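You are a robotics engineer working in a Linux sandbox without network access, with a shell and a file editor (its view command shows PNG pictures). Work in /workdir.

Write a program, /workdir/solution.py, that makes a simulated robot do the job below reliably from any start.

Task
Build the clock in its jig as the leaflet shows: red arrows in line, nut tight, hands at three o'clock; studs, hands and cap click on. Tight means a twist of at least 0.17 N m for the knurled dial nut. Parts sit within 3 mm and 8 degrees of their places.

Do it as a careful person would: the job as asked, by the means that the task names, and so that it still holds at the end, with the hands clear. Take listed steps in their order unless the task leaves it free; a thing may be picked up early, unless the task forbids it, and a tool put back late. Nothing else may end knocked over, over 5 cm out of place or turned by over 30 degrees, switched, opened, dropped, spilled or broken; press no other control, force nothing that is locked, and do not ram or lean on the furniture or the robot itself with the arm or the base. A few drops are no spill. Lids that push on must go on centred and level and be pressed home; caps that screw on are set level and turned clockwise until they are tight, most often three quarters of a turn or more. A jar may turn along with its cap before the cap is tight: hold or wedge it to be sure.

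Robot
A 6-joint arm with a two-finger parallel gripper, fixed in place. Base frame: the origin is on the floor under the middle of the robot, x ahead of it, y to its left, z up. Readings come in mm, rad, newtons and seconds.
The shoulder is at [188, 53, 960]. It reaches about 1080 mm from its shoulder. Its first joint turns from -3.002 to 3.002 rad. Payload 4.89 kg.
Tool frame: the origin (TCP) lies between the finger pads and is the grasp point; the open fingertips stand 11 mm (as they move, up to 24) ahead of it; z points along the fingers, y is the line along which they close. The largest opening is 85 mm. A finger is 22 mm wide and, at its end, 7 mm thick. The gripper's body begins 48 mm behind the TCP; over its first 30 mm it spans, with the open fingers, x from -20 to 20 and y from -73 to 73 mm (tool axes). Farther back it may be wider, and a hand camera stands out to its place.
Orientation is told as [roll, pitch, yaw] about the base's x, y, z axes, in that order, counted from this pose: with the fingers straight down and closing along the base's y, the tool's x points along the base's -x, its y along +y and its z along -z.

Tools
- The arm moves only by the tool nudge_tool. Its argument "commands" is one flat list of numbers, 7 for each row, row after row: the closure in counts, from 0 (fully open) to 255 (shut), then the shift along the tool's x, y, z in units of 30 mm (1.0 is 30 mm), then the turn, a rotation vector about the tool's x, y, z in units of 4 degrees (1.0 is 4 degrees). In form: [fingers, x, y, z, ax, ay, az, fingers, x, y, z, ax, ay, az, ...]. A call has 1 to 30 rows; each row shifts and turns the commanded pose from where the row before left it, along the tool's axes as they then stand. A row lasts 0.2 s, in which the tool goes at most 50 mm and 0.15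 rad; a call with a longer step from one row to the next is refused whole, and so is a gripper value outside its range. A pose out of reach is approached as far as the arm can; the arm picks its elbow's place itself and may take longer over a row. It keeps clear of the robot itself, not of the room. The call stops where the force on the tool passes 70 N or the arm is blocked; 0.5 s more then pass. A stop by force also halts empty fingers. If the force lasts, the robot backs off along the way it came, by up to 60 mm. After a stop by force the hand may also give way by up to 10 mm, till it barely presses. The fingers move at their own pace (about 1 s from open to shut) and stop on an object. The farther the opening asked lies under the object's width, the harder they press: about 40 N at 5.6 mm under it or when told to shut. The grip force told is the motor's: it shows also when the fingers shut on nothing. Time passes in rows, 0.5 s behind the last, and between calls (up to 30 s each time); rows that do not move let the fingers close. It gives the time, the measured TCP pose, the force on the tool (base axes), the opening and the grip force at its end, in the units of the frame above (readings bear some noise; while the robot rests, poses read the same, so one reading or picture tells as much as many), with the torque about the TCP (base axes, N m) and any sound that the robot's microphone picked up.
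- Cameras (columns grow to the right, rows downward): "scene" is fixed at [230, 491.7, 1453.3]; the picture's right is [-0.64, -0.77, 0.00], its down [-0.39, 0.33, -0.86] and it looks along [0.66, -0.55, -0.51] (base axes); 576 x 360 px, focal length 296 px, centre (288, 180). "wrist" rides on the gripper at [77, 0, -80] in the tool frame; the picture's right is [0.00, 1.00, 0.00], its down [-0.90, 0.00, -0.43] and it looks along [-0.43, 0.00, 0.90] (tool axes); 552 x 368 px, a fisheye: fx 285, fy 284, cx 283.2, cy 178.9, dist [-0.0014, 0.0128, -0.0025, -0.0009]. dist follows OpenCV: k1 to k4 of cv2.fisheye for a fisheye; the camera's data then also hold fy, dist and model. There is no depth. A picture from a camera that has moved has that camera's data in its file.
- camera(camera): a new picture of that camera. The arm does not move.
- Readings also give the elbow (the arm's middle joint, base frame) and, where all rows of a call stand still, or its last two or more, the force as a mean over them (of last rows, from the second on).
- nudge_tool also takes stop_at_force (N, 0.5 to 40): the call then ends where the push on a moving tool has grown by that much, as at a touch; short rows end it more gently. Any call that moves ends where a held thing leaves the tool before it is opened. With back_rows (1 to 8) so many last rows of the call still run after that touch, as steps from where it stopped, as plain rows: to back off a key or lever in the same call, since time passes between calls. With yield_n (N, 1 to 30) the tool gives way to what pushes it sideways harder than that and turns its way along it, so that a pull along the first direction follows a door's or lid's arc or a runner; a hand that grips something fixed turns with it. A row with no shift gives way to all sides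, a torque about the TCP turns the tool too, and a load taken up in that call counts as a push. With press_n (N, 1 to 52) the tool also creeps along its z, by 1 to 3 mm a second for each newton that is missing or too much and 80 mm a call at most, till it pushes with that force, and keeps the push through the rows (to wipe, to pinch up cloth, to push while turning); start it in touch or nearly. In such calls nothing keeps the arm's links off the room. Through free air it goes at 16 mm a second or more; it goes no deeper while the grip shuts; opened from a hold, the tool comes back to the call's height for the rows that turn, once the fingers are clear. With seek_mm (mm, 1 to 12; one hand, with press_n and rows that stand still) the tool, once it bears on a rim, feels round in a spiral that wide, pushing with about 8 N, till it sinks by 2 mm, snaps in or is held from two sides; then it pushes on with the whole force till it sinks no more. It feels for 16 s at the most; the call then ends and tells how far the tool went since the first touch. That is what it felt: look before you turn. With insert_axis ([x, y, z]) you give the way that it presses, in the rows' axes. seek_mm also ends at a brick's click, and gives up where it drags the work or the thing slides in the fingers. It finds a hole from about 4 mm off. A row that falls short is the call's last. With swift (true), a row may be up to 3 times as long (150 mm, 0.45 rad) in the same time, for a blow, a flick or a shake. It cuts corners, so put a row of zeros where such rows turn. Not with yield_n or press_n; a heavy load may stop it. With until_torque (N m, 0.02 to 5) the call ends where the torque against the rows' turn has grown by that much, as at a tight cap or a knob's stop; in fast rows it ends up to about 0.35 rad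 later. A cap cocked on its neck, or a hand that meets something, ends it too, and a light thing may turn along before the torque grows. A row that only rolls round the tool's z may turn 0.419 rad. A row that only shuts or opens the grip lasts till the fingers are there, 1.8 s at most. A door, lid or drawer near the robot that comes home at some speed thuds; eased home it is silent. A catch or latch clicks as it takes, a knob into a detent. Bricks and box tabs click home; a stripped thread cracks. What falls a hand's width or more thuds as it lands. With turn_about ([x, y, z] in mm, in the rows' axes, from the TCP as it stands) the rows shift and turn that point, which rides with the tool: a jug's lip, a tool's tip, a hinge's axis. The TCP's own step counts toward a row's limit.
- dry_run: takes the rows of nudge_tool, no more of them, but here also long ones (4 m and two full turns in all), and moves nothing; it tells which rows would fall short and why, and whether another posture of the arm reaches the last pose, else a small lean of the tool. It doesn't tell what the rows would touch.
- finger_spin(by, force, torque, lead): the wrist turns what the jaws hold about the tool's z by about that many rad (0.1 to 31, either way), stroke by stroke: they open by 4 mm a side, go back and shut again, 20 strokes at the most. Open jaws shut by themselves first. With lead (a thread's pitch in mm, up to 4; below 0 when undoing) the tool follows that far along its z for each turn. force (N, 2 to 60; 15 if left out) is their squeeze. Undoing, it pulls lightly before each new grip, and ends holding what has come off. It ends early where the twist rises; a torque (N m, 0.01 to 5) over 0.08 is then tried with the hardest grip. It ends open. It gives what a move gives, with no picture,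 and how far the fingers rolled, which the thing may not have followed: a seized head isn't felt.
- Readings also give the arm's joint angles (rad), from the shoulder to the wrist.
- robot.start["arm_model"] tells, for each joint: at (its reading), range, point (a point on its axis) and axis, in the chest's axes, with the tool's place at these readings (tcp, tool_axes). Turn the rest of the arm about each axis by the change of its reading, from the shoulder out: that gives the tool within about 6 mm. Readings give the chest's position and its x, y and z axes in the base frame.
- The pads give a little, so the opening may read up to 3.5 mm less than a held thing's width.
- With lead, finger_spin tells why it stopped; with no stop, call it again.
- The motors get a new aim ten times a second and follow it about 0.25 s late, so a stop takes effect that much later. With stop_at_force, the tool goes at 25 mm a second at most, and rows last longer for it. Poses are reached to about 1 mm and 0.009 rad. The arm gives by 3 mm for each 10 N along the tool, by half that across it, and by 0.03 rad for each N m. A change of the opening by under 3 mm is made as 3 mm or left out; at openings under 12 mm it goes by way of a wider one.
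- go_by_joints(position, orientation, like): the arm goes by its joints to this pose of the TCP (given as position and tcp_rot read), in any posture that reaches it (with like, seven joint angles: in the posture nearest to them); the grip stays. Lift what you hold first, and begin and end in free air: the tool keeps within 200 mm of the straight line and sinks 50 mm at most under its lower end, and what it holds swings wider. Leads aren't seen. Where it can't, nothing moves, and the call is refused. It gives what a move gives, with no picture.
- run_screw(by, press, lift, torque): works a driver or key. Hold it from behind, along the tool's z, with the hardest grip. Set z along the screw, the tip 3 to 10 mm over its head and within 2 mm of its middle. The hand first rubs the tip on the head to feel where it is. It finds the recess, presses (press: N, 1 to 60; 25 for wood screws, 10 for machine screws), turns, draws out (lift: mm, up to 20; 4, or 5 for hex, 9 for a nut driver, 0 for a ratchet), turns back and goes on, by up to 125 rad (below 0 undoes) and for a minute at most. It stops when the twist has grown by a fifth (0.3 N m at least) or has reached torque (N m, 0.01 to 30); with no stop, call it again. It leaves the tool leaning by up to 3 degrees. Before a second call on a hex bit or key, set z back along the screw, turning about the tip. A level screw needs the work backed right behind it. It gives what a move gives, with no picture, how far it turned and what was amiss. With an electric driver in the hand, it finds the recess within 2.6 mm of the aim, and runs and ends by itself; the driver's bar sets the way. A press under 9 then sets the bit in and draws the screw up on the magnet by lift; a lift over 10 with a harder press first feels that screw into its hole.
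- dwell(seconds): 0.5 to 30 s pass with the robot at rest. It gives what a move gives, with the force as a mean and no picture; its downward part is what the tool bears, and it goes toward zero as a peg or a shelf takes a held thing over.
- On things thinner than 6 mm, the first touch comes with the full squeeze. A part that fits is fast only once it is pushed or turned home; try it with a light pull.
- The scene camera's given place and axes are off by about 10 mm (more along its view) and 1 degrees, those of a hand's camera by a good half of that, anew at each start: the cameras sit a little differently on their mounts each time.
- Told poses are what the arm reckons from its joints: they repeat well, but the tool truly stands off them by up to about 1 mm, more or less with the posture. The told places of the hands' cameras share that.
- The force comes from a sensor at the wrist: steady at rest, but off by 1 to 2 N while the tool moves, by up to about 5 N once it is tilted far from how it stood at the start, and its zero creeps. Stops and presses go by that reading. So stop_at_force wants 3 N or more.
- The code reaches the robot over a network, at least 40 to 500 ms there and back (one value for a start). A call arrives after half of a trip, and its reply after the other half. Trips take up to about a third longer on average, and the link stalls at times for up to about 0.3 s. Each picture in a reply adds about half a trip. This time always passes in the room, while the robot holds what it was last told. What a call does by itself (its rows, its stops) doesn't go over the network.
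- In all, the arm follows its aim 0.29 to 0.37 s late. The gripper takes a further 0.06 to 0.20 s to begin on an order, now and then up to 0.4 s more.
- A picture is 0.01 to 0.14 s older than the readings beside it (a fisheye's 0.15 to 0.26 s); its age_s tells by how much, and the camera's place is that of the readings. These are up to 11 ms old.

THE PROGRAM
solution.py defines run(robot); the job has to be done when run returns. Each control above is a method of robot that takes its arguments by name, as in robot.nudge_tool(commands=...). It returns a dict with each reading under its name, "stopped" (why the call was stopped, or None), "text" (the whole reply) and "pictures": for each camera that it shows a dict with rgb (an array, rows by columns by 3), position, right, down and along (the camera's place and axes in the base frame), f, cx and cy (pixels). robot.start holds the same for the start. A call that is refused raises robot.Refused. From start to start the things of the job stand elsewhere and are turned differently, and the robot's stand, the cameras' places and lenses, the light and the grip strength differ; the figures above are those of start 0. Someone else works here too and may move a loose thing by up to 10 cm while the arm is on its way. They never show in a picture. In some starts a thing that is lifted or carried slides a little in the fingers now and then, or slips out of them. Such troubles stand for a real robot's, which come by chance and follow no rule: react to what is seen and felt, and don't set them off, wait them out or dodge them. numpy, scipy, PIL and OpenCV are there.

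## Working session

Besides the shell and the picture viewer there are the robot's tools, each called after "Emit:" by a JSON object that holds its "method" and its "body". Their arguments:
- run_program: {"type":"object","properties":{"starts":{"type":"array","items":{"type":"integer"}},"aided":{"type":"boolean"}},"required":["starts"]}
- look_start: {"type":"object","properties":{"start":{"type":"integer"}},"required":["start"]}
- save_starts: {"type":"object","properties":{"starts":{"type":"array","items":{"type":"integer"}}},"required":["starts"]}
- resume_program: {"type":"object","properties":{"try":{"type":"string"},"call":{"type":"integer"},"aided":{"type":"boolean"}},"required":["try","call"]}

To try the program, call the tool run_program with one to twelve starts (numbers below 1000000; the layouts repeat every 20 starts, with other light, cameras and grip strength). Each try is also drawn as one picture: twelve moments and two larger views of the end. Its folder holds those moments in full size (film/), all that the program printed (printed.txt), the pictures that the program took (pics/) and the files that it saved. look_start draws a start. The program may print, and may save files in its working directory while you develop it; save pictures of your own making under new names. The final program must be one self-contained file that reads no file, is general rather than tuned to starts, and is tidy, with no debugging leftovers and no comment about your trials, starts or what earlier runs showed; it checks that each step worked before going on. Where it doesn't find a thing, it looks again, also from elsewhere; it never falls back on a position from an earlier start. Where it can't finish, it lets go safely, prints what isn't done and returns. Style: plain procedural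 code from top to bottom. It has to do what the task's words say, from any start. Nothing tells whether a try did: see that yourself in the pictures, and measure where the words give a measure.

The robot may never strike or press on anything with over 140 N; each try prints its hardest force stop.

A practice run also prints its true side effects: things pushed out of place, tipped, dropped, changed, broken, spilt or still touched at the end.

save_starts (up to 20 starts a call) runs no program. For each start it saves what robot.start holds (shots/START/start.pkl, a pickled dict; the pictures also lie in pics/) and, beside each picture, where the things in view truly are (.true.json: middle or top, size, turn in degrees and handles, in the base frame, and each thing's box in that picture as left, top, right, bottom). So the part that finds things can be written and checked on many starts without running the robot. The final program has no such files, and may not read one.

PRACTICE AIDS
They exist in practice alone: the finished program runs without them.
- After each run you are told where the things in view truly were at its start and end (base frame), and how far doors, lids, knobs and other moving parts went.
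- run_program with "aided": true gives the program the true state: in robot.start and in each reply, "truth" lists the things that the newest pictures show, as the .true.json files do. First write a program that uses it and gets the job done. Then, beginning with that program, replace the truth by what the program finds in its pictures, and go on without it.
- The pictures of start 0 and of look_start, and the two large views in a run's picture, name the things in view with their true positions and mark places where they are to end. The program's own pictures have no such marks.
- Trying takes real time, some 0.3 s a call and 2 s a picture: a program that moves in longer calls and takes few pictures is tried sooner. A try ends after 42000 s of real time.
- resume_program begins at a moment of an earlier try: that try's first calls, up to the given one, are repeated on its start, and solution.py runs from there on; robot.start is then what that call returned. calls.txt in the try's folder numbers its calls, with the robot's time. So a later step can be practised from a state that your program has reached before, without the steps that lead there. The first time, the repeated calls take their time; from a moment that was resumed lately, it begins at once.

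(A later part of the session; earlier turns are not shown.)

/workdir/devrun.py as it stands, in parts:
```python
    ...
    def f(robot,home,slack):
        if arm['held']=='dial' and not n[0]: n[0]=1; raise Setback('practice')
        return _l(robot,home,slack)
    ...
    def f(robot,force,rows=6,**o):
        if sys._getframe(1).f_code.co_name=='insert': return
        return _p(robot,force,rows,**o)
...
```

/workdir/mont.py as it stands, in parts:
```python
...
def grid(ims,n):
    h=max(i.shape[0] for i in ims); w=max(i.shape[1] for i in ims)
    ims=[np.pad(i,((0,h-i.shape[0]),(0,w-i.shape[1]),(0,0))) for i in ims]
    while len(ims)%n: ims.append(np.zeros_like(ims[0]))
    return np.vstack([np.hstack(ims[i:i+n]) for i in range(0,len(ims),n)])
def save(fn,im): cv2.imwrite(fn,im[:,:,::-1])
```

Emit:
{"method": "run_program", "body": {"starts": [320,321,322,323,324,325,326,327,328,329], "aided": false}}

```text
start 320: the program ran to its end; ended at 1693 s after 722 calls; force stops 0; side effects: none; picture: runs/042_start320/film.png
truly, at the start (base frame, mm): clock movement middle [561.0, -322.0, 768.0], turned -19.0 degrees; clock hanger middle [564.0, -187.0, 745.0], turned 133.0 degrees; poured dial middle [635.0, 55.0, 771.0], turned -40.0 degrees; knurled dial nut middle [658.0, -466.0, 744.0], turned 8.0 degrees; twelve stud middle [716.0, -192.0, 755.0], turned -138.0 degrees; hour stud middle [838.0, -597.0, 747.0], turned 72.0 degrees; hour stud middle [615.0, -433.0, 747.0], turned 71.0 degrees; hour stud middle [662.0, -593.0, 747.0], turned 128.0 degrees; short hour hand middle [779.0, -452.0, 759.0], turned -95.0 degrees; long minute hand middle [782.0, -528.0, 759.0], turned -95.0 degrees; centre cap middle [697.0, -324.0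, 745.0], turned -40.0 degrees
truly, at the end (base frame, mm): poured dial middle [710.0, -200.0, 771.0], turned -92.0 degrees; knurled dial nut middle [710.0, -200.0, 778.0], turned 25.0 degrees; twelve stud middle [780.0, -203.0, 777.0], turned 114.0 degrees; hour stud middle [712.0, -130.0, 777.0], turned 39.0 degrees; hour stud middle [707.0, -270.0, 777.0], turned 40.0 degrees; hour stud middle [640.0, -197.0, 777.0], turned -169.0 degrees; short hour hand middle [709.0, -219.0, 789.0], turned -92.0 degrees; long minute hand middle [737.0, -201.0, 796.0], turned -93.0 degrees; centre cap middle [710.0, -200.0, 805.0], turned 20.0 degrees; clock leaflet middle [956.0, -299.0, 873.0], turned -89.0 degrees; dial rest middle [635.0, 55.0, 754.0], turned -65.0 degrees; clock parts board middle [769.0, -457.0, 753.0], turned -95.0 degrees
movement: the arm was stopped as it rose (stopped in row 5: the held thing left the tool; the commanded pose is now the measured one)
The clock is built.

start 321: the program ran to its end; ended at 1594 s after 689 calls; force stops 0; side effects: none; picture: runs/042_start321/film.png
truly, at the start (base frame, mm): clock movement middle [760.0, -593.0, 768.0], turned -70.0 degrees; clock hanger middle [541.0, -78.0, 745.0], turned -89.0 degrees; poured dial middle [607.0, 122.0, 771.0], turned -35.0 degrees; knurled dial nut middle [485.0, -372.0, 744.0], turned -44.0 degrees; twelve stud middle [596.0, -408.0, 747.0], turned -139.0 degrees; hour stud middle [705.0, -100.0, 755.0], turned -102.0 degrees; hour stud middle [805.0, -453.0, 747.0], turned 22.0 degrees; hour stud middle [575.0, -354.0, 747.0], turned 137.0 degrees; short hour hand middle [711.0, -385.0, 759.0], turned -89.0 degrees; long minute hand middle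 [721.0, -461.0, 759.0], turned -89.0 degrees; centre cap middle [796.0, -331.0, 745.0], turned -49.0 degrees; clock parts board middle [701.0, -392.0, 753.0], turned -89.0 degrees
truly, at the end (base frame, mm): poured dial middle [659.0, -100.0, 771.0], turned -90.0 degrees; knurled dial nut middle [660.0, -100.0, 778.0], turned -28.0 degrees; twelve stud middle [729.0, -100.0, 777.0], turned -72.0 degrees; hour stud middle [659.0, -170.0, 777.0], turned -47.0 degrees; hour stud middle [660.0, -30.0, 777.0], turned 49.0 degrees; hour stud middle [589.0, -100.0, 777.0], turned -90.0 degrees; short hour hand middle [660.0, -119.0, 789.0], turned -91.0 degrees; long minute hand middle [687.0, -100.0, 796.0], turned -90.0 degrees; centre cap middle [660.0, -100.0, 805.0], turned -29.0 degrees; dial rest middle [607.0, 122.0, 754.0], turned -60.0 degrees; clock leaflet middle [976.0, -102.0, 873.0], turned -86.0 degrees; clock parts board middle [702.0, -392.0, 753.0], turned -89.0 degrees
The clock is built.

start 322: the program ran to its end; ended at 1721 s after 813 calls; force stops 0; side effects: none; picture: runs/042_start322/film.png
truly, at the start (base frame, mm): clock movement middle [415.0, -221.0, 768.0], turned 162.0 degrees; clock hanger middle [454.0, -463.0, 745.0], turned 25.0 degrees; poured dial middle [514.0, 147.0, 771.0], turned -78.0 degrees; knurled dial nut middle [398.0, -431.0, 744.0], turned 0.0 degrees; twelve stud middle [610.0, -237.0, 755.0], turned -26.0 degrees; hour stud middle [546.0, -451.0, 755.0], turned 39.0 degrees; hour stud middle [623.0, -281.0, 747.0], turned 150.0 degrees; hour stud middle [688.0, -450.0, 747.0], turned 38.0 degrees; short hour hand middle [598.0, -447.0, 759.0], turned -90.0 degrees; long minute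 hand middle [607.0, -523.0, 759.0], turned -90.0 degrees; centre cap middle [455.0, -366.0, 745.0], turned 20.0 degrees; dial rest middle [514.0, 147.0, 754.0], turned -103.0 degrees; clock leaflet middle [814.0, -132.0, 873.0], turned -93.0 degrees
truly, at the end (base frame, mm): poured dial middle [561.0, -150.0, 771.0], turned -90.0 degrees; knurled dial nut middle [561.0, -150.0, 778.0], turned 26.0 degrees; twelve stud middle [631.0, -150.0, 777.0], turned -63.0 degrees; hour stud middle [491.0, -150.0, 777.0], turned -118.0 degrees; hour stud middle [561.0, -80.0, 777.0], turned 59.0 degrees; hour stud middle [561.0, -220.0, 777.0], turned -110.0 degrees; short hour hand middle [561.0, -169.0, 789.0], turned -89.0 degrees; long minute hand middle [587.0, -151.0, 796.0], turned -91.0 degrees; centre cap middle [561.0, -150.0, 805.0], turned 60.0 degrees; clock leaflet middle [814.0, -132.0, 873.0], turned -93.0 degrees; dial rest middle [514.0, 147.0, 754.0], turned -103.0 degrees; clock parts board middle [588.0, -453.0, 753.0], turned -90.0 degrees
nut: the arm was stopped (stopped in row 5: the held thing left the tool; the commanded pose is now the measured one)
hour hand: the arm was stopped (stopped in row 8: the held thing left the tool; the commanded pose is now the measured one)
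The clock is built.

start 323: the program ran to its end; ended at 1455 s after 719 calls; force stops 0; side effects: none; picture: runs/042_start323/film.png
truly, at the start (base frame, mm): clock movement middle [611.0, -612.0, 768.0], turned 122.0 degrees; clock hanger middle [846.0, -298.0, 745.0], turned -26.0 degrees; poured dial middle [750.0, 60.0, 771.0], turned -30.0 degrees; knurled dial nut middle [647.0, -378.0, 744.0], turned -80.0 degrees; twelve stud middle [823.0, -370.0, 747.0], turned 134.0 degrees; hour stud middle [644.0, -473.0, 747.0], turned -130.0 degrees; short hour hand middle [815.0, -507.0, 759.0], turned -81.0 degrees; long minute hand middle [835.0, -581.0, 759.0], turned -81.0 degrees; centre cap middle [579.0, -376.0, 746.0], turned 46.0 degrees
truly, at the end (base frame, mm): poured dial middle [709.0, -200.0, 771.0], turned -88.0 degrees; knurled dial nut middle [710.0, -200.0, 778.0], turned -62.0 degrees; twelve stud middle [779.0, -198.0, 777.0], turned 60.0 degrees; hour stud middle [640.0, -202.0, 777.0], turned -174.0 degrees; hour stud middle [712.0, -270.0, 777.0], turned -79.0 degrees; hour stud middle [707.0, -130.0, 777.0], turned 49.0 degrees; short hour hand middle [711.0, -219.0, 789.0], turned -88.0 degrees; long minute hand middle [737.0, -199.0, 796.0], turned -88.0 degrees; centre cap middle [710.0, -200.0, 805.0], turned 66.0 degrees; dial rest middle [750.0, 60.0, 754.0], turned -55.0 degrees; clock leaflet middle [1026.0, -296.0, 873.0], turned -86.0 degrees; clock parts board middle [805.0, -515.0, 753.0], turned -81.0 degrees
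The clock is built.

start 324: the program ran to its end; ended at 1581 s after 713 calls; force stops 0; side effects: none; picture: runs/042_start324/film.png
truly, at the start (base frame, mm): clock movement middle [511.0, -461.0, 768.0], turned 24.0 degrees; clock hanger middle [571.0, -373.0, 745.0], turned 47.0 degrees; poured dial middle [611.0, 129.0, 771.0], turned -77.0 degrees; knurled dial nut middle [765.0, -262.0, 744.0], turned -157.0 degrees; twelve stud middle [740.0, -542.0, 747.0], turned -178.0 degrees; hour stud middle [610.0, -307.0, 747.0], turned 100.0 degrees; hour stud middle [518.0, -270.0, 747.0], turned -112.0 degrees; hour stud middle [648.0, -499.0, 747.0], turned -24.0 degrees; short hour hand middle [745.0, -398.0, 759.0], turned -79.0 degrees; long minute hand middle [768.0, -471.0, 759.0], turned -79.0 degrees; centre cap middle [564.0, -307.0, 745.0], turned -155.0 degrees
truly, at the end (base frame, mm): poured dial middle [660.0, -100.0, 771.0], turned -92.0 degrees; knurled dial nut middle [660.0, -100.0, 778.0], turned -148.0 degrees; twelve stud middle [730.0, -102.0, 777.0], turned -71.0 degrees; hour stud middle [662.0, -30.0, 777.0], turned 33.0 degrees; hour stud middle [590.0, -98.0, 777.0], turned -91.0 degrees; hour stud middle [657.0, -170.0, 777.0], turned -93.0 degrees; short hour hand middle [659.0, -119.0, 789.0], turned -92.0 degrees; long minute hand middle [687.0, -101.0, 796.0], turned -92.0 degrees; centre cap middle [660.0, -100.0, 805.0], turned -125.0 degrees; dial rest middle [611.0, 129.0, 754.0], turned -102.0 degrees; clock leaflet middle [975.0, -178.0, 873.0], turned -87.0 degrees; clock parts board middle [737.0, -406.0, 753.0], turned -79.0 degrees
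brass stud A: the arm was stopped (stopped in row 17: the held thing left the tool; the commanded pose is now the measured one)
The clock is built.

start 325: the program ran to its end; ended at 1713 s after 687 calls; force stops 0; side effects: none; picture: runs/042_start325/film.png
truly, at the start (base frame, mm): clock movement middle [767.0, -68.0, 768.0], turned 96.0 degrees; clock hanger middle [467.0, -305.0, 749.0], turned -166.0 degrees; poured dial middle [483.0, 153.0, 771.0], turned -52.0 degrees; knurled dial nut middle [447.0, -321.0, 744.0], turned 38.0 degrees; twelve stud middle [620.0, -492.0, 747.0], turned 85.0 degrees; hour stud middle [649.0, 73.0, 747.0], turned 43.0 degrees; hour stud middle [726.0, -469.0, 747.0], turned -159.0 degrees; hour stud middle [471.0, -412.0, 747.0], turned -159.0 degrees; short hour hand middle [626.0, -315.0, 759.0], turned -119.0 degrees; long minute hand middle [596.0, -386.0, 759.0], turned -119.0 degrees; centre cap middle [418.0, -70.0, 745.0], turned -95.0 degrees; dial rest middle [483.0, 153.0, 754.0], turned -77.0 degrees; clock leaflet middle [912.0, -40.0, 873.0], turned -91.0 degrees
truly, at the end (base frame, mm): poured dial middle [611.0, -50.0, 771.0], turned -90.0 degrees; knurled dial nut middle [610.0, -50.0, 778.0], turned 61.0 degrees; twelve stud middle [681.0, -50.0, 777.0], turned 69.0 degrees; hour stud middle [541.0, -50.0, 777.0], turned -81.0 degrees; hour stud middle [611.0, 20.0, 777.0], turned 54.0 degrees; hour stud middle [611.0, -120.0, 777.0], turned -120.0 degrees; short hour hand middle [611.0, -69.0, 789.0], turned -89.0 degrees; long minute hand middle [637.0, -50.0, 796.0], turned -90.0 degrees; centre cap middle [610.0, -50.0, 805.0], turned -86.0 degrees; dial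 rest middle [483.0, 153.0, 754.0], turned -77.0 degrees; clock leaflet middle [912.0, -40.0, 873.0], turned -91.0 degrees; clock parts board middle [613.0, -315.0, 753.0], turned -119.0 degrees
movement: the arm was stopped (stopped in row 13: the held thing left the tool; the commanded pose is now the measured one)
The clock is built.

start 326: the program ran to its end; ended at 2294 s after 1219 calls; force stops 0; side effects: clock stud2 on the floor; picture: runs/042_start326/film.png
truly, at the start (base frame, mm): clock movement middle [796.0, -300.0, 768.0], turned -67.0 degrees; clock hanger middle [839.0, -387.0, 753.0], turned -174.0 degrees; poured dial middle [685.0, 58.0, 771.0], turned -81.0 degrees; hour stud middle [836.0, -172.0, 755.0], turned 147.0 degrees; hour stud middle [733.0, -311.0, 747.0], turned 127.0 degrees; short hour hand middle [799.0, -452.0, 759.0], turned -91.0 degrees; long minute hand middle [806.0, -529.0, 759.0], turned -91.0 degrees; centre cap middle [632.0, -314.0, 746.0], turned -31.0 degrees
truly, at the end (base frame, mm): clock movement middle [760.0, -150.0, 776.0], turned -90.0 degrees; poured dial middle [759.0, -150.0, 771.0], turned -90.0 degrees; knurled dial nut middle [760.0, -150.0, 778.0], turned -115.0 degrees; twelve stud middle [829.0, -149.0, 777.0], turned 122.0 degrees; hour stud middle [760.0, -220.0, 777.0], turned 135.0 degrees; hour stud middle [733.0, -311.0, 747.0], turned 127.0 degrees; short hour hand middle [793.0, -455.0, 759.0], turned -88.0 degrees; long minute hand middle [803.0, -531.0, 759.0], turned -89.0 degrees; centre cap middle [691.0, -359.0, 746.0], turned -32.0 degrees; clock parts board middle [783.0, -462.0, 753.0], turned -89.0 degrees; clock leaflet middle [1019.0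, -277.0, 873.0], turned -95.0 degrees
table: the jig is not to be seen
table: the jig is not to be seen
table: the jig is not to be seen
brass stud B: the arm was stopped (stopped in row 12: the held thing left the tool; the commanded pose is now the measured one)
Stopped: the brass stud B is not to be seen. Not done: brass stud B, brass stud C, hour hand, minute hand, cap.

start 327: the program ran to its end; ended at 1667 s after 814 calls; force stops 0; side effects: none; picture: runs/042_start327/film.png
truly, at the start (base frame, mm): clock movement middle [654.0, -523.0, 768.0], turned 28.0 degrees; clock hanger middle [699.0, -126.0, 760.0], turned 7.0 degrees; poured dial middle [716.0, 87.0, 771.0], turned -84.0 degrees; knurled dial nut middle [653.0, -328.0, 744.0], turned -168.0 degrees; twelve stud middle [722.0, -354.0, 747.0], turned 148.0 degrees; hour stud middle [793.0, -216.0, 755.0], turned -122.0 degrees; hour stud middle [658.0, -211.0, 755.0], turned 123.0 degrees; hour stud middle [676.0, -318.0, 747.0], turned 127.0 degrees; short hour hand middle [803.0, -505.0, 759.0], turned -74.0 degrees; long minute hand middle [832.0, -577.0, 759.0], turned -74.0 degrees; centre cap middle [516.0, -531.0, 745.0], turned 12.0 degrees
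truly, at the end (base frame, mm): poured dial middle [709.0, -200.0, 771.0], turned -89.0 degrees; knurled dial nut middle [710.0, -200.0, 778.0], turned 143.0 degrees; twelve stud middle [779.0, -198.0, 777.0], turned -75.0 degrees; hour stud middle [639.0, -201.0, 777.0], turned -119.0 degrees; hour stud middle [708.0, -130.0, 777.0], turned 66.0 degrees; hour stud middle [711.0, -270.0, 777.0], turned -152.0 degrees; short hour hand middle [710.0, -219.0, 789.0], turned -89.0 degrees; long minute hand middle [736.0, -199.0, 796.0], turned -89.0 degrees; centre cap middle [710.0, -200.0, 805.0], turned 54.0 degrees; clock leaflet middle [1014.0, -323.0, 873.0], turned -84.0 degrees; dial rest middle [716.0, 87.0, 754.0], turned -109.0 degrees; clock parts board middle [796.0, -514.0, 753.0], turned -75.0 degrees
white stud: the arm was stopped (stopped in row 10: the held thing left the tool; the commanded pose is now the measured one)
The clock is built.

start 328: the program ran to its end; ended at 1380 s after 696 calls; force stops 0; side effects: none; picture: runs/042_start328/film.png
truly, at the start (base frame, mm): clock movement middle [557.0, -130.0, 768.0], turned 140.0 degrees; clock hanger middle [619.0, -400.0, 745.0], turned -24.0 degrees; poured dial middle [704.0, 254.0, 771.0], turned -40.0 degrees; knurled dial nut middle [576.0, -291.0, 744.0], turned 99.0 degrees; twelve stud middle [673.0, -316.0, 747.0], turned -133.0 degrees; hour stud middle [516.0, -242.0, 747.0], turned -174.0 degrees; hour stud middle [594.0, -310.0, 747.0], turned -42.0 degrees; short hour hand middle [820.0, -364.0, 759.0], turned -106.0 degrees; long minute hand middle [808.0, -439.0, 759.0], turned -106.0 degrees; centre cap middle [748.0, -188.0, 746.0], turned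 -178.0 degrees; clock parts board middle [809.0, -367.0, 753.0], turned -106.0 degrees
truly, at the end (base frame, mm): poured dial middle [709.0, -50.0, 771.0], turned -91.0 degrees; knurled dial nut middle [710.0, -50.0, 778.0], turned 121.0 degrees; twelve stud middle [779.0, -51.0, 777.0], turned -78.0 degrees; hour stud middle [711.0, 20.0, 777.0], turned 60.0 degrees; hour stud middle [708.0, -120.0, 777.0], turned -46.0 degrees; hour stud middle [639.0, -48.0, 777.0], turned -173.0 degrees; short hour hand middle [710.0, -69.0, 789.0], turned -91.0 degrees; long minute hand middle [737.0, -51.0, 796.0], turned -91.0 degrees; centre cap middle [710.0, -50.0, 805.0], turned -168.0 degrees; clock leaflet middle [996.0, -9.0, 873.0], turned -89.0 degrees; dial rest middle [704.0, 254.0, 754.0], turned -65.0 degrees; clock parts board middle [809.0, -367.0, 753.0], turned -106.0 degrees
The clock is built.

start 329: the program ran to its end; ended at 1474 s after 702 calls; force stops 0; side effects: none; picture: runs/042_start329/film.png
truly, at the start (base frame, mm): clock movement middle [604.0, -450.0, 768.0], turned 92.0 degrees; clock hanger middle [601.0, -220.0, 745.0], turned -131.0 degrees; poured dial middle [650.0, 39.0, 771.0], turned -55.0 degrees; knurled dial nut middle [693.0, -330.0, 744.0], turned 173.0 degrees; twelve stud middle [636.0, -528.0, 747.0], turned 68.0 degrees; hour stud middle [867.0, -156.0, 755.0], turned 96.0 degrees; hour stud middle [643.0, -367.0, 747.0], turned 38.0 degrees; hour stud middle [584.0, -318.0, 747.0], turned -42.0 degrees; short hour hand middle [817.0, -425.0, 759.0], turned -82.0 degrees; long minute hand middle [836.0, -499.0, 759.0], turned -82.0 degrees; centre cap middle [705.0, -470.0, 746.0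], turned 170.0 degrees
truly, at the end (base frame, mm): poured dial middle [760.0, -200.0, 771.0], turned -92.0 degrees; knurled dial nut middle [760.0, -200.0, 778.0], turned 175.0 degrees; twelve stud middle [830.0, -202.0, 777.0], turned 68.0 degrees; hour stud middle [690.0, -198.0, 777.0], turned -91.0 degrees; hour stud middle [762.0, -130.0, 777.0], turned 43.0 degrees; hour stud middle [758.0, -270.0, 777.0], turned -137.0 degrees; short hour hand middle [759.0, -219.0, 789.0], turned -93.0 degrees; long minute hand middle [787.0, -201.0, 796.0], turned -92.0 degrees; centre cap middle [760.0, -200.0, 805.0], turned -159.0 degrees; clock leaflet middle [1051.0, -152.0, 873.0], turned -93.0 degrees; clock parts board middle [808.0, -432.0, 753.0], turned -82.0 degrees; dial rest middle [650.0, 39.0, 754.0], turned -80.0 degrees
The clock is built.
```

View /workdir/runs/042_start326/film.png

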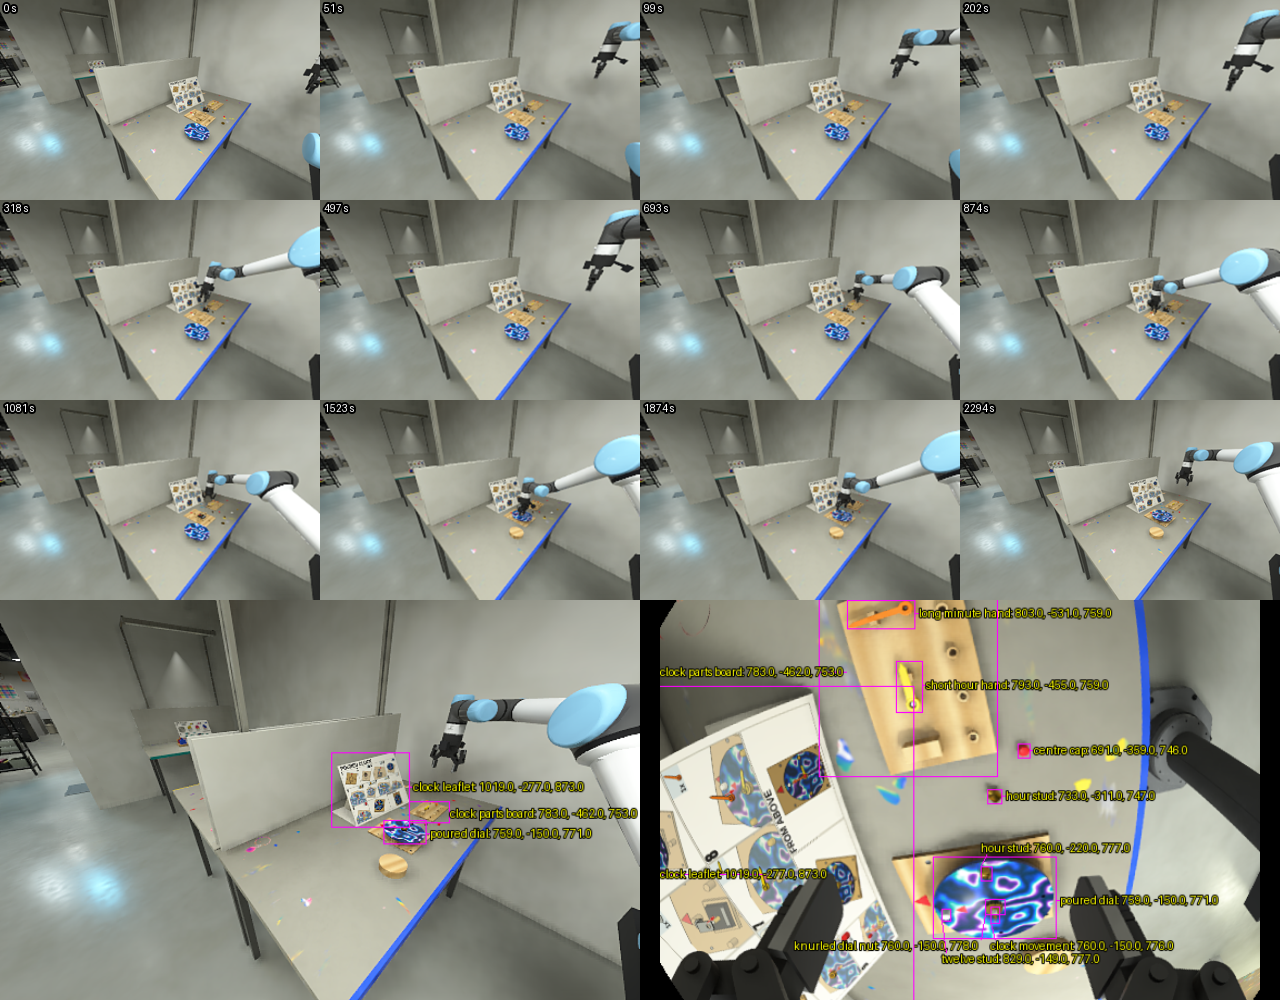

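```bash
cd /workdir; cat runs/042_start326/printed.txt | head -20; wc -l runs/042_start326/calls.txt; grep -n "left the tool" runs/042_start326/calls.txt | cut -c1-300; head -5 runs/042_start326/calls.txt | cut -c1-300
```

```text
table: the jig is not to be seen
table: the jig is not to be seen
table: the jig is not to be seen
brass stud B: the arm was stopped (stopped in row 12: the held thing left the tool; the commanded pose is now the measured one)
Stopped: the brass stud B is not to be seen. Not done: brass stud B, brass stud C, hour hand, minute hand, cap.
1219 runs/042_start326/calls.txt
1 2.2 s nudge_tool
2 3.3 s dwell
3 3.4 s camera
4 6.1 s nudge_tool
5 7.2 s dwell
```

```bash
cd /workdir && cat src/f_looking.py
```

```text
# ---------------------------------------------------------------- looking for things

# How far a pose may be off, in mm and degrees: of a thing that lies flat, and of one that may lean on another.
LYING = np.array([3, 3, 0.4, 0.2, 0.2, 10])
LEANING = np.array([3, 3, 3, 10, 10, 10])


def viewpoint(point, distance, yaw, pitch, roll=0.0):
    """The tool pose from which the camera sees a point in the free middle of its picture."""
    T = hand_pose((0, 0, 0), yaw, pitch, roll)
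    T[:3, 3] = point - carry(T, np.array([77, 0, -80]) + distance * unit(np.array([-0.36, 0, 0.93])))
    return T


def look_at(robot, point, distance, turn, pitch, roll=0.0, but=()):
    """A picture of a point, from as near to the wished pose as is free. turn counts from straight outward."""
    outward = heading(point - SHOULDER)
    options = product((0, 25, 50, 90, 140), (0, -20, 20, -40, 40, -70, 70), (0, 12, -12, 25, 38, 50))
    for farther, turned, lean in sorted(options, key=lambda o: 0.6 * o[0] + 0.5 * abs(o[1]) + abs(o[2])):
        T = viewpoint(point, distance + farther, outward + turn + turned, pitch, roll)
        T = turned_about(point, toward(outward - 90), lean) @ T
        if T[2, 2] > -0.6 or room_along([T], opening(), arm["load"]) < 11:
            continue
        if hidden(solids_but("unknown", *but), point[None] + 12 * UP, carry(T, (77, 0, -80)))[0]:
            continue
        poses = route(arm["aim"], T)
        if poses and follow(robot, poses):
            return [look(robot)]
    return []


def close_views(robot, name, T, turns=(-110, 0, 110)):
    """Pictures of a thing from near by."""
    form = FORMS[name]
    point, distance = carry(T, form["middle"]), max(145.0, 110 + form["size"])
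    turns = sorted(turns, reverse=bool(wrist_roll(arm["aim"]) < 0))
    return [view for turn in turns for view in look_at(robot, point, distance, turn, -4, but=[name, *built])]


def calibrate(views, jig):
    """Find how the camera sits on its mount, together with the jig's pose."""
    spread = np.r_[8, 8, 12, np.radians([1.5, 1.5, 1.5]), 20, 20, 0.3, np.radians([0.1, 0.1, 3])]
    x = np.r_[mount, np.zeros(6)]
    for reach, share in ((16, 0.3), (12, 0.5), (12, 1), (8, 1), (5, 1), (3, 1), (2, 1), (2, 1)):
        chosen = views[:max(3, int(share * len(views)))]
        form = JIG if reach < 6 else dict(JIG, solids=JIG["solids"][:2])
        traces = [t for t in (trace_edges(v, form, stepped(jig, x[6:]), reach) for v in chosen) if t]
        weight = np.concatenate([t["weight"] * t["trust"] for t in traces]) / 4
        x = solve_robustly(lambda x: edge_misses(traces, stepped(jig, x[6:]), x[:6]),
                           x, weight, 0 * x, spread, 0.5 * reach)
        mount[:] = x[:6]
    for view in views:
        view.pop("free", None)
    return stepped(jig, x[6:]), support(traces)


def remember_bench(jig, leaflet):
    remember("jig", JIG, jig)
    remember("room", ROOM, jig)
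    remember("leaflet", LEAFLET, leaflet)


def expect_unknown(height):
    """Keep the hand this high over the table while things on it are still unseen."""
    remember("unknown", shape([box(-260, 400, -700, 700, -8, height - 8)]), pose_of("jig"))


def find_bench(robot):
    """Find the jig and the leaflet, and set the camera right by the jig. Returns the pictures taken."""
    views = []
    for x, z in ((500, 1050), (430, 1120), (540, 1100)):
        for y in sorted((200, -120, -440), reverse=bool(arm["tool"][1, 3] > -120)):
            go(robot, hand_pose((x, y, z)))
            views.append(look(robot))
        learn_cast(views)
        world.clear()
        mount[:] = 0
        jig = search(views, JIG, [(pose(8 * UP), 8, range(-12, 13, 4))], (380, 1060, -560, 300), 2.5, 1, blur=2)[0][0]
        x, y = jig[:2, 3]
        area = (x + 110, x + 380, y - 480, y + 480)
        leaflet = search(views, LEAFLET_FOOT, [(UPRIGHT, 0, range(-16, 17, 2))], area, 2.5, 1, blur=2)[0][0]
        leaflet = fit(views, LEAFLET, leaflet, [15, 30, 5, 0.5, 0.5, 3], (14, 8, 4))[0]
        remember_bench(jig, shifted(leaflet, (-25, 0, 0)))
        expect_unknown(70)
        near = [view for way in ((320, 0, 20), (280, -60, 5), (260, -120, 10), (200, -90, 0, 20), (210, 0, -15),
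                                 (190, 0, 30), (200, 60, 0, -20), (250, 110, 10))
                for view in look_at(robot, carry(jig, (15, 0, 0)), *way)]
        jig, quality = calibrate(near + views, jig)
        if quality > 0.55:
            remember_bench(jig, fit(views + near, LEAFLET, leaflet, [15, 30, 1, 0.5, 0.5, 3], (10, 5, 3))[0])
            return near + views
    raise Setback("the jig is not to be seen")


def tour(robot, attempt):
    """Pictures of the table; later attempts go farther afield and look from other sides."""
    aside, turn = ((0, 0), (60, 45), (-40, -45))[attempt % 3]
    rows = [(-120, (-520, -340, -160, 40, 260)), (130, (260, 0, -180, -350, -520))]
    if attempt:
        rows = [(-120, range(-540, 541, 180)), (110, range(540, -541, -180)), (320, range(-540, 541, 180))]
    return [view for x, ys in rows for y in ys
            for view in look_at(robot, carry(pose_of("jig"), (x + aside / 2, y + aside, -8)), 270, turn, 12, but=FORMS)]


def blockers_of(name):
    return solids_but("room", "unknown", "jig", "board", name)


def arrow_share(views, form, T, blockers=()):
    """How much of the arrow on the movement or the dial shows red."""
    return paint_share(views, shape([dict(form["solids"][1], paint=True)]), T, blockers)


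def likeness(views, name, T, spread, reaches=(5, 3, 2, 2), expected=False):
    """The pose refined, and how well edges and paint bear it out, from 0 to 1.

    Glare may hide the paint, so it counts less where the thing is expected, and on the nut, which nothing resembles.
    """
    blockers = solids_but("room", "unknown", name)
    T, edges, seen = fit(views, FORMS[name], T, spread, reaches, blockers)
    paint = paint_share(views, FORMS[name], T, blockers)
    if name == "movement" and tilt_of(T) < 45:
        paint = arrow_share(views, MOVEMENT, T, blockers)
    return T, edges * min(1.0, seen / 0.5) * min(1.0, paint / 0.45 + 0.5 * (expected or name == "nut"))


def turned_over(nut):
    return nut @ pose((0, 0, 9)) @ UPSIDE_DOWN


def way_to_lie(name, T):
    """For a search: the thing on the ground this way up, the height at which it shows best, and the yaws to try."""
    form = FORMS[name]
    T = raised(grounded(form, T), 28 * (name == "dial"))
    height = dict(dial=34, board=8, movement=18, hanger=10).get(name, 15 if "hand" in name else 8)
    if name in handled and name != "dial":
        height = 3 * round(0.7 * carry(T, form["solids"][0]["corners"])[:, 2].max() / 3)
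    return T, height, [0] if form["turned"] and abs(T[2, 2]) > 0.99 else range(0, 360, form["turn"])


def ways_to_lie(name):
    return [way_to_lie(name, T) for T in FORMS[name]["rests"][:None if name in handled else 1]]


def ways_to_lean(name):
    """Every way up, in steps of 20 degrees; for a thing that has not been handled, those near its usual rest."""
    form = FORMS[name]
    sides = {tilt: 1 if form["turned"] else int(17 * np.sin(np.radians(tilt)) + 1) for tilt in range(0, 181, 20)}
    poses = [pose(pitch=tilt) @ pose(yaw=360 * side / count) for tilt, count in sides.items() for side in range(count)]
    return [(*way_to_lie(name, T)[:2], range(0, 360, 30 if form["turned"] else 12)) for T in poses
            if name in handled or T[2, :3] @ form["rests"][0][2, :3] > 0.9]


def can_lie(name, T):
    """False for a pose in the table, or in another thing."""
    form = FORMS[name]
    body = form["solids"][0]
    balls = [[*carry(T, form["core"]), min(body["high"] - body["low"]) / 2]]
    if form["size"] < 80:
        balls += [[*corner, 0.0] for corner in carry(T, form["corners"])]
    return clearance(np.array(balls), but=("unknown", "dial rest", name), enough=0) > -2.5


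def best_match(views, name, guesses, spread, reaches):
    """The guess that the pictures bear out best, refined, and its likeness."""
    form = FORMS[name]
    turns = range(0, 360, 30 if form["turned"] else 90 if name == "movement" else 180 if form["size"] < 80 else 360)
    guesses += [turned_about(carry(T, form["middle"]), UP, turn) @ T for T in guesses[:3] for turn in turns[1:]]
    found = [likeness(views, name, guess, spread, reaches) for guess in guesses]
    guesses = [T for T, _ in sorted(found, key=lambda pair: -pair[1])[:6]]
    if name == "hanger":
        # Its two plates are easily taken for each other.
        guesses += [T @ turned_about((29.75, 0, -7.75), (0, 1, 0), 180) for T in guesses]
    found = [likeness(views, name, T, spread) for T in guesses]
    return max([(T, quality * can_lie(name, T)) for T, quality in found], key=lambda pair: pair[1])


def recognise(views, name, T):
    """Try the ways in which the thing may lie at about this pose, and take the best. Lying flat is the likelier way."""
    form = FORMS[name]
    if name == "dial":
        red = [arrow_share(views, DIAL, T @ pose(yaw=yaw)) for yaw in range(0, 360, 3)]
        T = T @ pose(yaw=3 * np.argmax(np.convolve(red[-1:] + red + red[:1], [1, 1, 1], "valid")))
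    if form["size"] > 80 or not views:
        return best_match(views, name, [T], LYING, (7, 4))
    x, y, _ = carry(T, form["middle"])
    area, blockers = (x - 72, x + 72, y - 72, y + 72), blockers_of(name)
    found = search(views, form, ways_to_lie(name), area, 1.0, 2, 0.7, blockers, [0])
    best, quality = best_match(views, name, [guess for guess, _ in found] + [T], LYING, (7, 4))
    if quality < 0.62 or name == "hanger" or "hand" in name:
        ways = ways_to_lean(name) if quality < 0.62 else []
        found = search(views, form, ways, area, 1.5, 1, 1.3, blockers, range(0, 22, 3))
        leaning, other = best_match(views, name, [guess for guess, _ in found[:20]] + [best], LEANING, (9, 6, 4))
        if other > quality + 0.06 * (name in handled or form["turned"]):
            best, quality = leaning, other
    if form["turned"] and abs(best[2, 2]) < 0.8:
        best = best @ pose(yaw=heading(-best[2, :2]))
    # The nut looks alike either way up, so it is taken to lie the way nearest to that in which it was left.
    if name == "nut" and best[:3, 2] @ lost.get(name, UPRIGHT)[:3, 2] < 0:
        best = turned_over(best)
    return best, quality


def nearest_views(views, point, count=4):
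    showing = [view for view in views if in_sight(view, point[None], 6)[0]]
    return sorted(showing, key=lambda view: np.linalg.norm(eye_of(view) - point))[:count]


def candidates(views, name, barren, far):
    """Poses at which the pictures seem to show the thing, best first, but for places that were looked at in vain."""
    form = FORMS[name]
    x, y = pose_of("jig")[:2, 3]
    big = form["size"] > 80
    area = (x - 218, x + 340, y - 630, y + 330)
    if big or far:
        area = (x - (330 if big else 228), x + 460, y - 700, y + 660)
    cell, count, blur = (2.5, 2, 2) if big else (1.25, 6, 0.7)
    found = search(views, form, ways_to_lie(name), area, cell, len(barren) + count, blur, blockers_of(name))
    found = [(T, score) for T, score in found if score > 0.01]
    merit = [(0.1 + likeness(nearest_views(views, carry(T, form["middle"])), name, T, LEANING, (5, 3))[1]) ** 2
             * np.sqrt(score) / (1 + gap(T, lost.get(name, T)) / 200) for T, score in found]
    chosen, known = [], [thing["pose"] for thing in world.values() if thing["form"] is form]
    for T in (found[i][0] for i in np.argsort(merit)[::-1]):
        if all(np.linalg.norm(carry(T - other, form["middle"])) > 10 for other in barren + known + chosen):
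            chosen.append(T)
    return chosen


def identify(robot, name, T, enough=0.5):
    """Look closely at a place, and remember the thing if it is there. Returns the likeness."""
    T, quality = recognise(close_views(robot, name, T), name, T)
    if quality > enough:
        remember(name, FORMS[name], T)
        if name == "dial" and T[2, 3] > TABLE + 26 and gap(T, pose_of("jig")) > 100:
            remember("dial rest", DIAL_REST, T)
    return quality


def seen_in_place(views, name):
    """False if the pictures show the place where a thing was, without the thing."""
    corners = carry(pose_of(name), FORMS[name]["corners"]) + 3 * UP
    showing = [view for view in nearest_views(views, middle_of(name))
               if (in_sight(view, corners) & ~hidden(blockers_of(name), corners, eye_of(view))).mean() > 0.6]
    return not showing or likeness(showing, name, pose_of(name), LYING / 2, (3, 2), True)[1] > 0.28


def loose_things():
    return [name for name in FORMS if name not in built]


def small_parts():
    return [name for name in loose_things() if name not in ("board", "dial", "movement")]


def take_stock(robot, wanted, views):
    """Make sure of where the loose things are; wanted ones that the pictures don't show are sought everywhere."""
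    loose = loose_things()
    barren = {name: [] for name in loose}
    for attempt in range(4):
        for name in loose:
            if name in world and not seen_in_place(views, name):
                forget(name)
                identify(robot, name, lost[name])
        for name in loose:
            missing = [other for other in loose if other not in world and FORMS[other] is FORMS[name]]
            if name in missing[:1]:
                expect_unknown(30 if "movement" in world and "dial" in world else 60)
                enough = 0.41 if attempt else 0.47
                places = candidates(views, name, barren[name][-6:], attempt > 1 or name in handled)
                for T in places[:len(missing) + 1 + bool(attempt)]:
                    if missing and identify(robot, missing[0], T, enough) < 0.36:
                        barren[name].append(T)
                    missing = [other for other in missing if other not in world]
        if all(name in world for name in wanted) or attempt == 3:
            break
        views = tour(robot, attempt)
    world.pop("unknown", None)
```

```bash
cd /workdir && cat sv.py; cat mont.py; python3 - <<'E'
import os
d='runs/042_start326'
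print([f for f in os.listdir(d)])
p=sorted(os.listdir(d+'/pics'))
print(len(p)); print(p[:24]); print(p[-6:])
E
```

```text
"""sv.py rundir name call call ... : overlay of held-part fits"""
from devrun import *
def lv(d,c):
    v=loadv(glob.glob(f'/workdir/runs/{d}/v{c:04d}*')[0]); mount[:]=v['mount']; return v
def calls(d,a,b): return [int(os.path.basename(f)[1:5]) for f in sorted(glob.glob(f'/workdir/runs/{d}/v*.pkl')) if a<=int(os.path.basename(f)[1:5])<=b]
def tru(v,key): return [(t['centre'],t['yaw'],t['tilt']) for t in v['truth'] or [] if key in t['name']]
def over(v,form,T,half=70,scale=3,ctr=None,sp=1.5):
    p=carry(T,edge_points(form['solids'],carry(inverse(T),eye_of(v)),sp)[0]); p=p[in_sight(v,p)]
    return draw(v,p,scale,half,carry(T,form['middle']) if ctr is None else ctr)
import cv2,numpy as np,glob,pickle,sys
def load(f): return pickle.load(open(f,'rb'))
def grid(ims,n):
    h=max(i.shape[0] for i in ims); w=max(i.shape[1] for i in ims)
    ims=[np.pad(i,((0,h-i.shape[0]),(0,w-i.shape[1]),(0,0))) for i in ims]
    while len(ims)%n: ims.append(np.zeros_like(ims[0]))
    return np.vstack([np.hstack(ims[i:i+n]) for i in range(0,len(ims),n)])
def save(fn,im): cv2.imwrite(fn,im[:,:,::-1])
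['film', 'calls.txt', 'solution.py', 'printed.txt', 'pics', 'film.png']
704
['000_scene.json', '000_scene.png', '000_wrist.json', '000_wrist.png', '003_wrist.json', '003_wrist.png', '007_wrist.json', '007_wrist.png', '011_wrist.json', '011_wrist.png', '015_wrist.json', '015_wrist.png', '018_wrist.json', '018_wrist.png', '022_wrist.json', '022_wrist.png', '025_wrist.json', '025_wrist.png', '029_wrist.json', '029_wrist.png', '032_wrist.json', '032_wrist.png', '036_wrist.json', '036_wrist.png']
['989_wrist.json', '989_wrist.png', '992_wrist.json', '992_wrist.png', '995_wrist.json', '995_wrist.png']
```

```bash
cd /workdir && cat runs/042_start326/pics/003_wrist.json | head -c 900; echo; python3 - <<'E'
import os,cv2
from mont import *
d='runs/042_start326/pics/'
p=sorted([f for f in os.listdir(d) if f.endswith('wrist.png')],key=lambda f:int(f.split('_')[0]))
print([int(f.split('_')[0]) for f in p[:100]])
ims=[cv2.resize(cv2.imread(d+f)[:,:,::-1],None,fx=.7,fy=.7,interpolation=cv2.INTER_AREA) for f in p[1:13]]
save('/tmp/a.png',grid(ims,4))
E
cat lib.py; sed -n 1,60p devrun.py
```

```text
{"position": [423.1, -439.1, 1130.7], "right": [-0.0005, 1.0, -0.0001], "down": [0.9034, 0.0005, 0.4287], "along": [0.4287, 0.0002, -0.9034], "f": 285.0, "cx": 283.2, "cy": 178.9, "fy": 284.0, "dist": [-0.0014, 0.0128, -0.0025, -0.0009], "model": "fisheye", "age_s": 0.233}
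[0, 3, 7, 11, 15, 18, 22, 25, 29, 32, 36, 40, 44, 47, 51, 55, 59, 62, 66, 70, 73, 77, 81, 85, 88, 92, 96, 99, 103, 107, 110, 114, 117, 121, 127, 130, 134, 137, 141, 144, 147, 151, 154, 157, 161, 164, 168, 171, 174, 178, 181, 184, 188, 191, 194, 198, 201, 204, 208, 211, 214, 218, 221, 224, 227, 231, 234, 239, 243, 246, 249, 252, 256, 259, 262, 265, 269, 272, 275, 278, 282, 285, 288, 291, 294, 298, 301, 304, 307, 310, 314, 317, 320, 323, 326, 330, 333, 336, 339, 342]
import glob,pickle
for _f in sorted(glob.glob('/workdir/src/[a-z]_*.py')): exec(compile(open(_f).read(),_f,'exec'))
from mont import grid,save,load
def oldview(f):
    d=load(f); T=np.eye(4); T[:3,:3]=d['R']; T[:3,3]=d['p']
    v=new_view(d['pic'],T,d['r']['grip_width']); v['truth']=d['truth']; return v
def draw(view,pts,scale=3,half=None,ctr=None,col=(0,255,0)):
    uv=project(view,pts) if len(pts) else np.zeros((0,2))
    im=view['rgb']; o=np.zeros(2)
    if half:
        c=project(view,ctr) if ctr is not None else uv.mean(0)
        o=np.round(c).astype(int)-half
        im=cv2.warpAffine(im,np.array([[1,0,-o[0]],[0,1,-o[1]]],float),(2*half,2*half))
    im=cv2.resize(im,None,fx=scale,fy=scale,interpolation=cv2.INTER_CUBIC)
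    for p in (uv-o+.5)*scale-.5: cv2.circle(im,(int(round(p[0])),int(round(p[1]))),1 if scale>2.5 else 0,col,-1)
    return im
import os,time
np.set_printoptions(suppress=True,linewidth=200,precision=2); import warnings; warnings.simplefilter("ignore")
def eul(T): return np.round(Rotation.from_matrix((T@FINGERS_DOWN)[:3,:3]).as_euler('xyz',degrees=True),1)
def peul(T): return np.round(Rotation.from_matrix(T[:3,:3]).as_euler('xyz',degrees=True),1)
class Spy:
    """logs calls, keeps truth"""
    def __init__(s,robot,verbose=False):
        s.r=robot; s.start=robot.start; s.Refused=robot.Refused; s.truth=robot.start.get('truth'); s.verbose=verbose; s.n=0; s.log=open('log.txt','w'); s.tag=''
    def __getattr__(s,name):
        def call(**kw):
            s.n+=1
            r=getattr(s.r,name)(**kw)
            if r.get('truth') and name=='camera': s.truth=r['truth']
            if name not in('camera',):
                std=('time','position','tcp_rot','ft_force','torque','grip_width','finger_force','joint','elbow','chest','mean force')
                extra=[l for l in r['text'].split('\n') if not l.startswith(std)]
                o={k:v for k,v in kw.items() if k not in('commands','insert_axis')}; o.update({'rows':len(kw['commands'])//7} if 'commands' in kw else {}); o.update({'H':r['heard']} if 'heard' in r else {})
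                line=f"#{s.n} {r.get('time')} {name[:5]} {o if name!='dwell' else ''} p={r.get('position')} F={r.get('mean force',r.get('ft_force'))} M={r.get('torque')} w={r.get('grip_width')}/{r.get('finger_force')} {str(extra or '').replace('; the commanded pose is now the measured one','').replace('the force on the tool changed by as much as was asked','FORCE')}"
                print(line,file=s.log,flush=True)
                if s.verbose and (name!='dwell' or s.verbose>1): print(line)
            return r
        return call
_look=look
def look(robot):
    v=_look(robot); v['truth']=robot.truth; v['call']=robot.n; v['mount']=mount.copy(); v['aim']=arm['aim']
    pickle.dump({k:x for k,x in v.items() if k!='smooth'},open(f'v{robot.n:04d}{robot.tag}.pkl','wb')); return v
def begin(robot,verbose=False):
    robot=Spy(robot,verbose); note(robot.start); arm['aim']=arm['tool']; 
    arm['counts']=0 if robot.start['finger_force']<5 and opening()>84 else counts_for(opening()-(8 if robot.start['finger_force']>5 else 0)); return robot
def truth(robot,name): return [t for t in robot.truth if name in t['name']]
def tr(robot,name): return [(t['centre'],t['yaw'],t['tilt'],t['foot_top_z']) for t in truth(robot,name)]
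def aimcam(c,dist,yaw,pitch,roll=0,up=0.15):
    T=hand_pose((0,0,0),yaw,pitch,roll); R=T[:3,:3]
    d=unit(R@np.array([-0.43,0,0.9])-up*R@np.array([-0.9,0,-0.43]))
    T[:3,3]=np.array(c)-d*dist-R@np.array([77,0,-80]); return T
def pp(T): return f'{T[:3,3]} {peul(T)}'
def rep(tag=''):
    r=arm['reply']; print(tag,'p',arm['tool'][:3,3],'F',r.get('mean force',r['ft_force']),'M',r['torque'],'w',r['grip_width'],r['finger_force'],r['stopped'] or '',[l for l in r['text'].split('\n') if not l.startswith(('time','position','tcp_rot','ft_force','torque','grip_width','finger_force','joint','elbow','chest','mean force'))] or '')
FLAT=[2,2,.2,.1,.1,3]
def views(robot,c,dist,ops):
    o=[]
    for op in ops: go(robot,aimcam(c,dist,*op)); o.append(look(robot))
    return o
def align0(robot,goal,n=2):
    for i in range(n+1):
        v=look(robot)
        if (gap(arm['tool'],goal)<.45 and angle_between(arm['tool'],goal)<.4) or i==n: break
        arm['aim']=arm['tool']; go(robot,goal)
    return v
def scene(robot,name):
    save(name+'.png',robot.camera(camera='scene')['pictures']['scene']['rgb'])
_tr=tr
def tr(robot,name): return [(t['centre'],t['yaw'],t['tilt']) for t in robot.truth if name in t['name'] and not (name=='dial' and t['name']!='poured dial')]
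def about(p,a): return pose(p)@pose(pitch=-a)@pose(-np.array(p))
def rep(tag=''):
    r=arm['reply']; print(tag,'p',arm['tool'][:3,3],'F',r.get('mean force',r['ft_force']),'M',r['torque'],'w',r['grip_width'],r['finger_force'],[l.split('; the commanded')[0].replace('the force on the tool changed by as much as was asked','FORCE') for l in r['text'].split('\n') if not l.startswith(('time','position','tcp_rot','ft_force','torque','grip_width','finger_force','joint','elbow','chest','mean force'))] or '')

def loadv(f):
    v=load(f); v.pop('free',None); v['smooth']=cv2.GaussianBlur(v['rgb'].astype(np.float32),(0,0),.6); return v
"""dev wrapper: logs calls, saves views and a checkpoint at each step"""
import lib,sys,traceback
from lib import *
cur=[0]
def dump(robot,i,f=None):
    cur[0]=i
    st=dict(i=i,v=3,world={k:w['pose'] for k,w in world.items()},lost=dict(lost),built=list(built),arm=dict(arm),mount=mount.copy(),cast=cast.copy(),n=robot.n,handled=set(handled),shunned=list(shunned))
    pickle.dump(st,open(f or f'ck{i:02d}.pkl','wb'))
ALL=dict(FORMS,jig=JIG,room=ROOM,leaflet=LEAFLET,**{'dial rest':DIAL_REST})
def restore(f):
    st=load(f); world.clear(); lost.clear(); lost.update(st['lost']); built[:]=st['built']; arm.update(st['arm']); mount[:]=st['mount']; cast[:]=st['cast']; shunned[:]=st.get('shunned',[]); handled.clear(); handled.update(st.get('handled',st['built']))
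    for k,T in st['world'].items():
        if k!='unknown': remember(k,ALL[k],T)
    if 'v' not in st and st['i']>=3: st['i']+=1
    if st.get('v',1)<3 and st['i']>7: st['i']=7+(st['i']-7)//2
    return st
R=[None]
def say(*a):
    if R[0]: print('  >',*a,file=R[0].log,flush=True)
def wrapf(name,fmt):
    f=getattr(lib,name)
    def g(*a,**k):
        r=f(*a,**k); say(name,fmt(r,*a,**k)); return r
    setattr(lib,name,g)
wrapf('check_grip',lambda r,v:f"{arm['held']} q={len(arm['looks'])} {pp(arm['grip'])}")
wrapf('track',lambda r,v,n,*a:f"{n[0]} q={r:.2f} {pp(pose_of('dial' if 'dial' in n else n[0]))}")
wrapf('descend',lambda r,*a:f"left {r:.1f}")
wrapf('hover',lambda r,rb,g,h:f"err {(arm['tool']-raised(r,h))[:3,3]} {angle_between(arm['tool'],r):.1f} tool {eul(r)}")
wrapf('best_grasp',lambda r,n,*a:f"{n} room {r[1]:.1f} "+(f"cost {r[0]['cost']:.1f} exact {r[0]['exact']} tool {eul(pose_of(n)@r[0]['tool'])}" if r[0] else ''))
wrapf('best_rim_grasp',lambda r,*a:str(r))
wrapf('sits_right',lambda r,n,*a:f"{n} {r} {pp(pose_of(n))}")
_lk=lib.likeness
def lk(views,name,T,*a,**k):
    r=_lk(views,name,T,*a,**k); who=sys._getframe(1).f_code.co_name
    if who in('sight_again','seen_in_place') and (who!='seen_in_place' or r[1]<.35): say(who,name,f'q={r[1]:.2f} moved {(r[0]-T)[:3,3]} {angle_between(T,r[0]):.1f} -> {pp(r[0])}')
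    return r
lib.likeness=lk
_rc=lib.recognise
def rc(views,name,T):
    r=_rc(views,name,T); say('recognise',name,f'q={r[1]:.2f} {pp(r[0])}'); return r
lib.recognise=rc
wrapf('look_at_seat',lambda r,rb,n,*a:f"{n} "+(pp(pose_of(n)) if n in world else 'none'))
wrapf('park',lambda r,rb,n:n)
_rec=lib.recover
def rec(robot):
    dump(robot,cur[0],f'ckR{robot.n}.pkl'); say('RECOVER',robot.n); _rec(robot)
lib.recover=rec
def main(robot,ck=None,until=99,verbose=False,patch=None):
    t0=time.time(); robot=Spy(robot,verbose); R[0]=robot; first=0
    if ck:
        st=restore(ck); first=st['i']; robot.n=st['n']
        if patch: patch(robot)
        if 'ckR' in ck: _rec(robot)
    else: note(robot.start); arm['aim']=arm['tool']
    try:
        for i,(step,name) in enumerate(lib.STEPS):
            if first<=i<until:
                dump(robot,i); robot.tag=f'_{i:02d}'; say('=====',i,step.__name__,name,round(time.time()-t0)); lib.attempt(robot,step,name)
        dump(robot,min(until,len(lib.STEPS)))
        if until==99: withdraw(robot)
```

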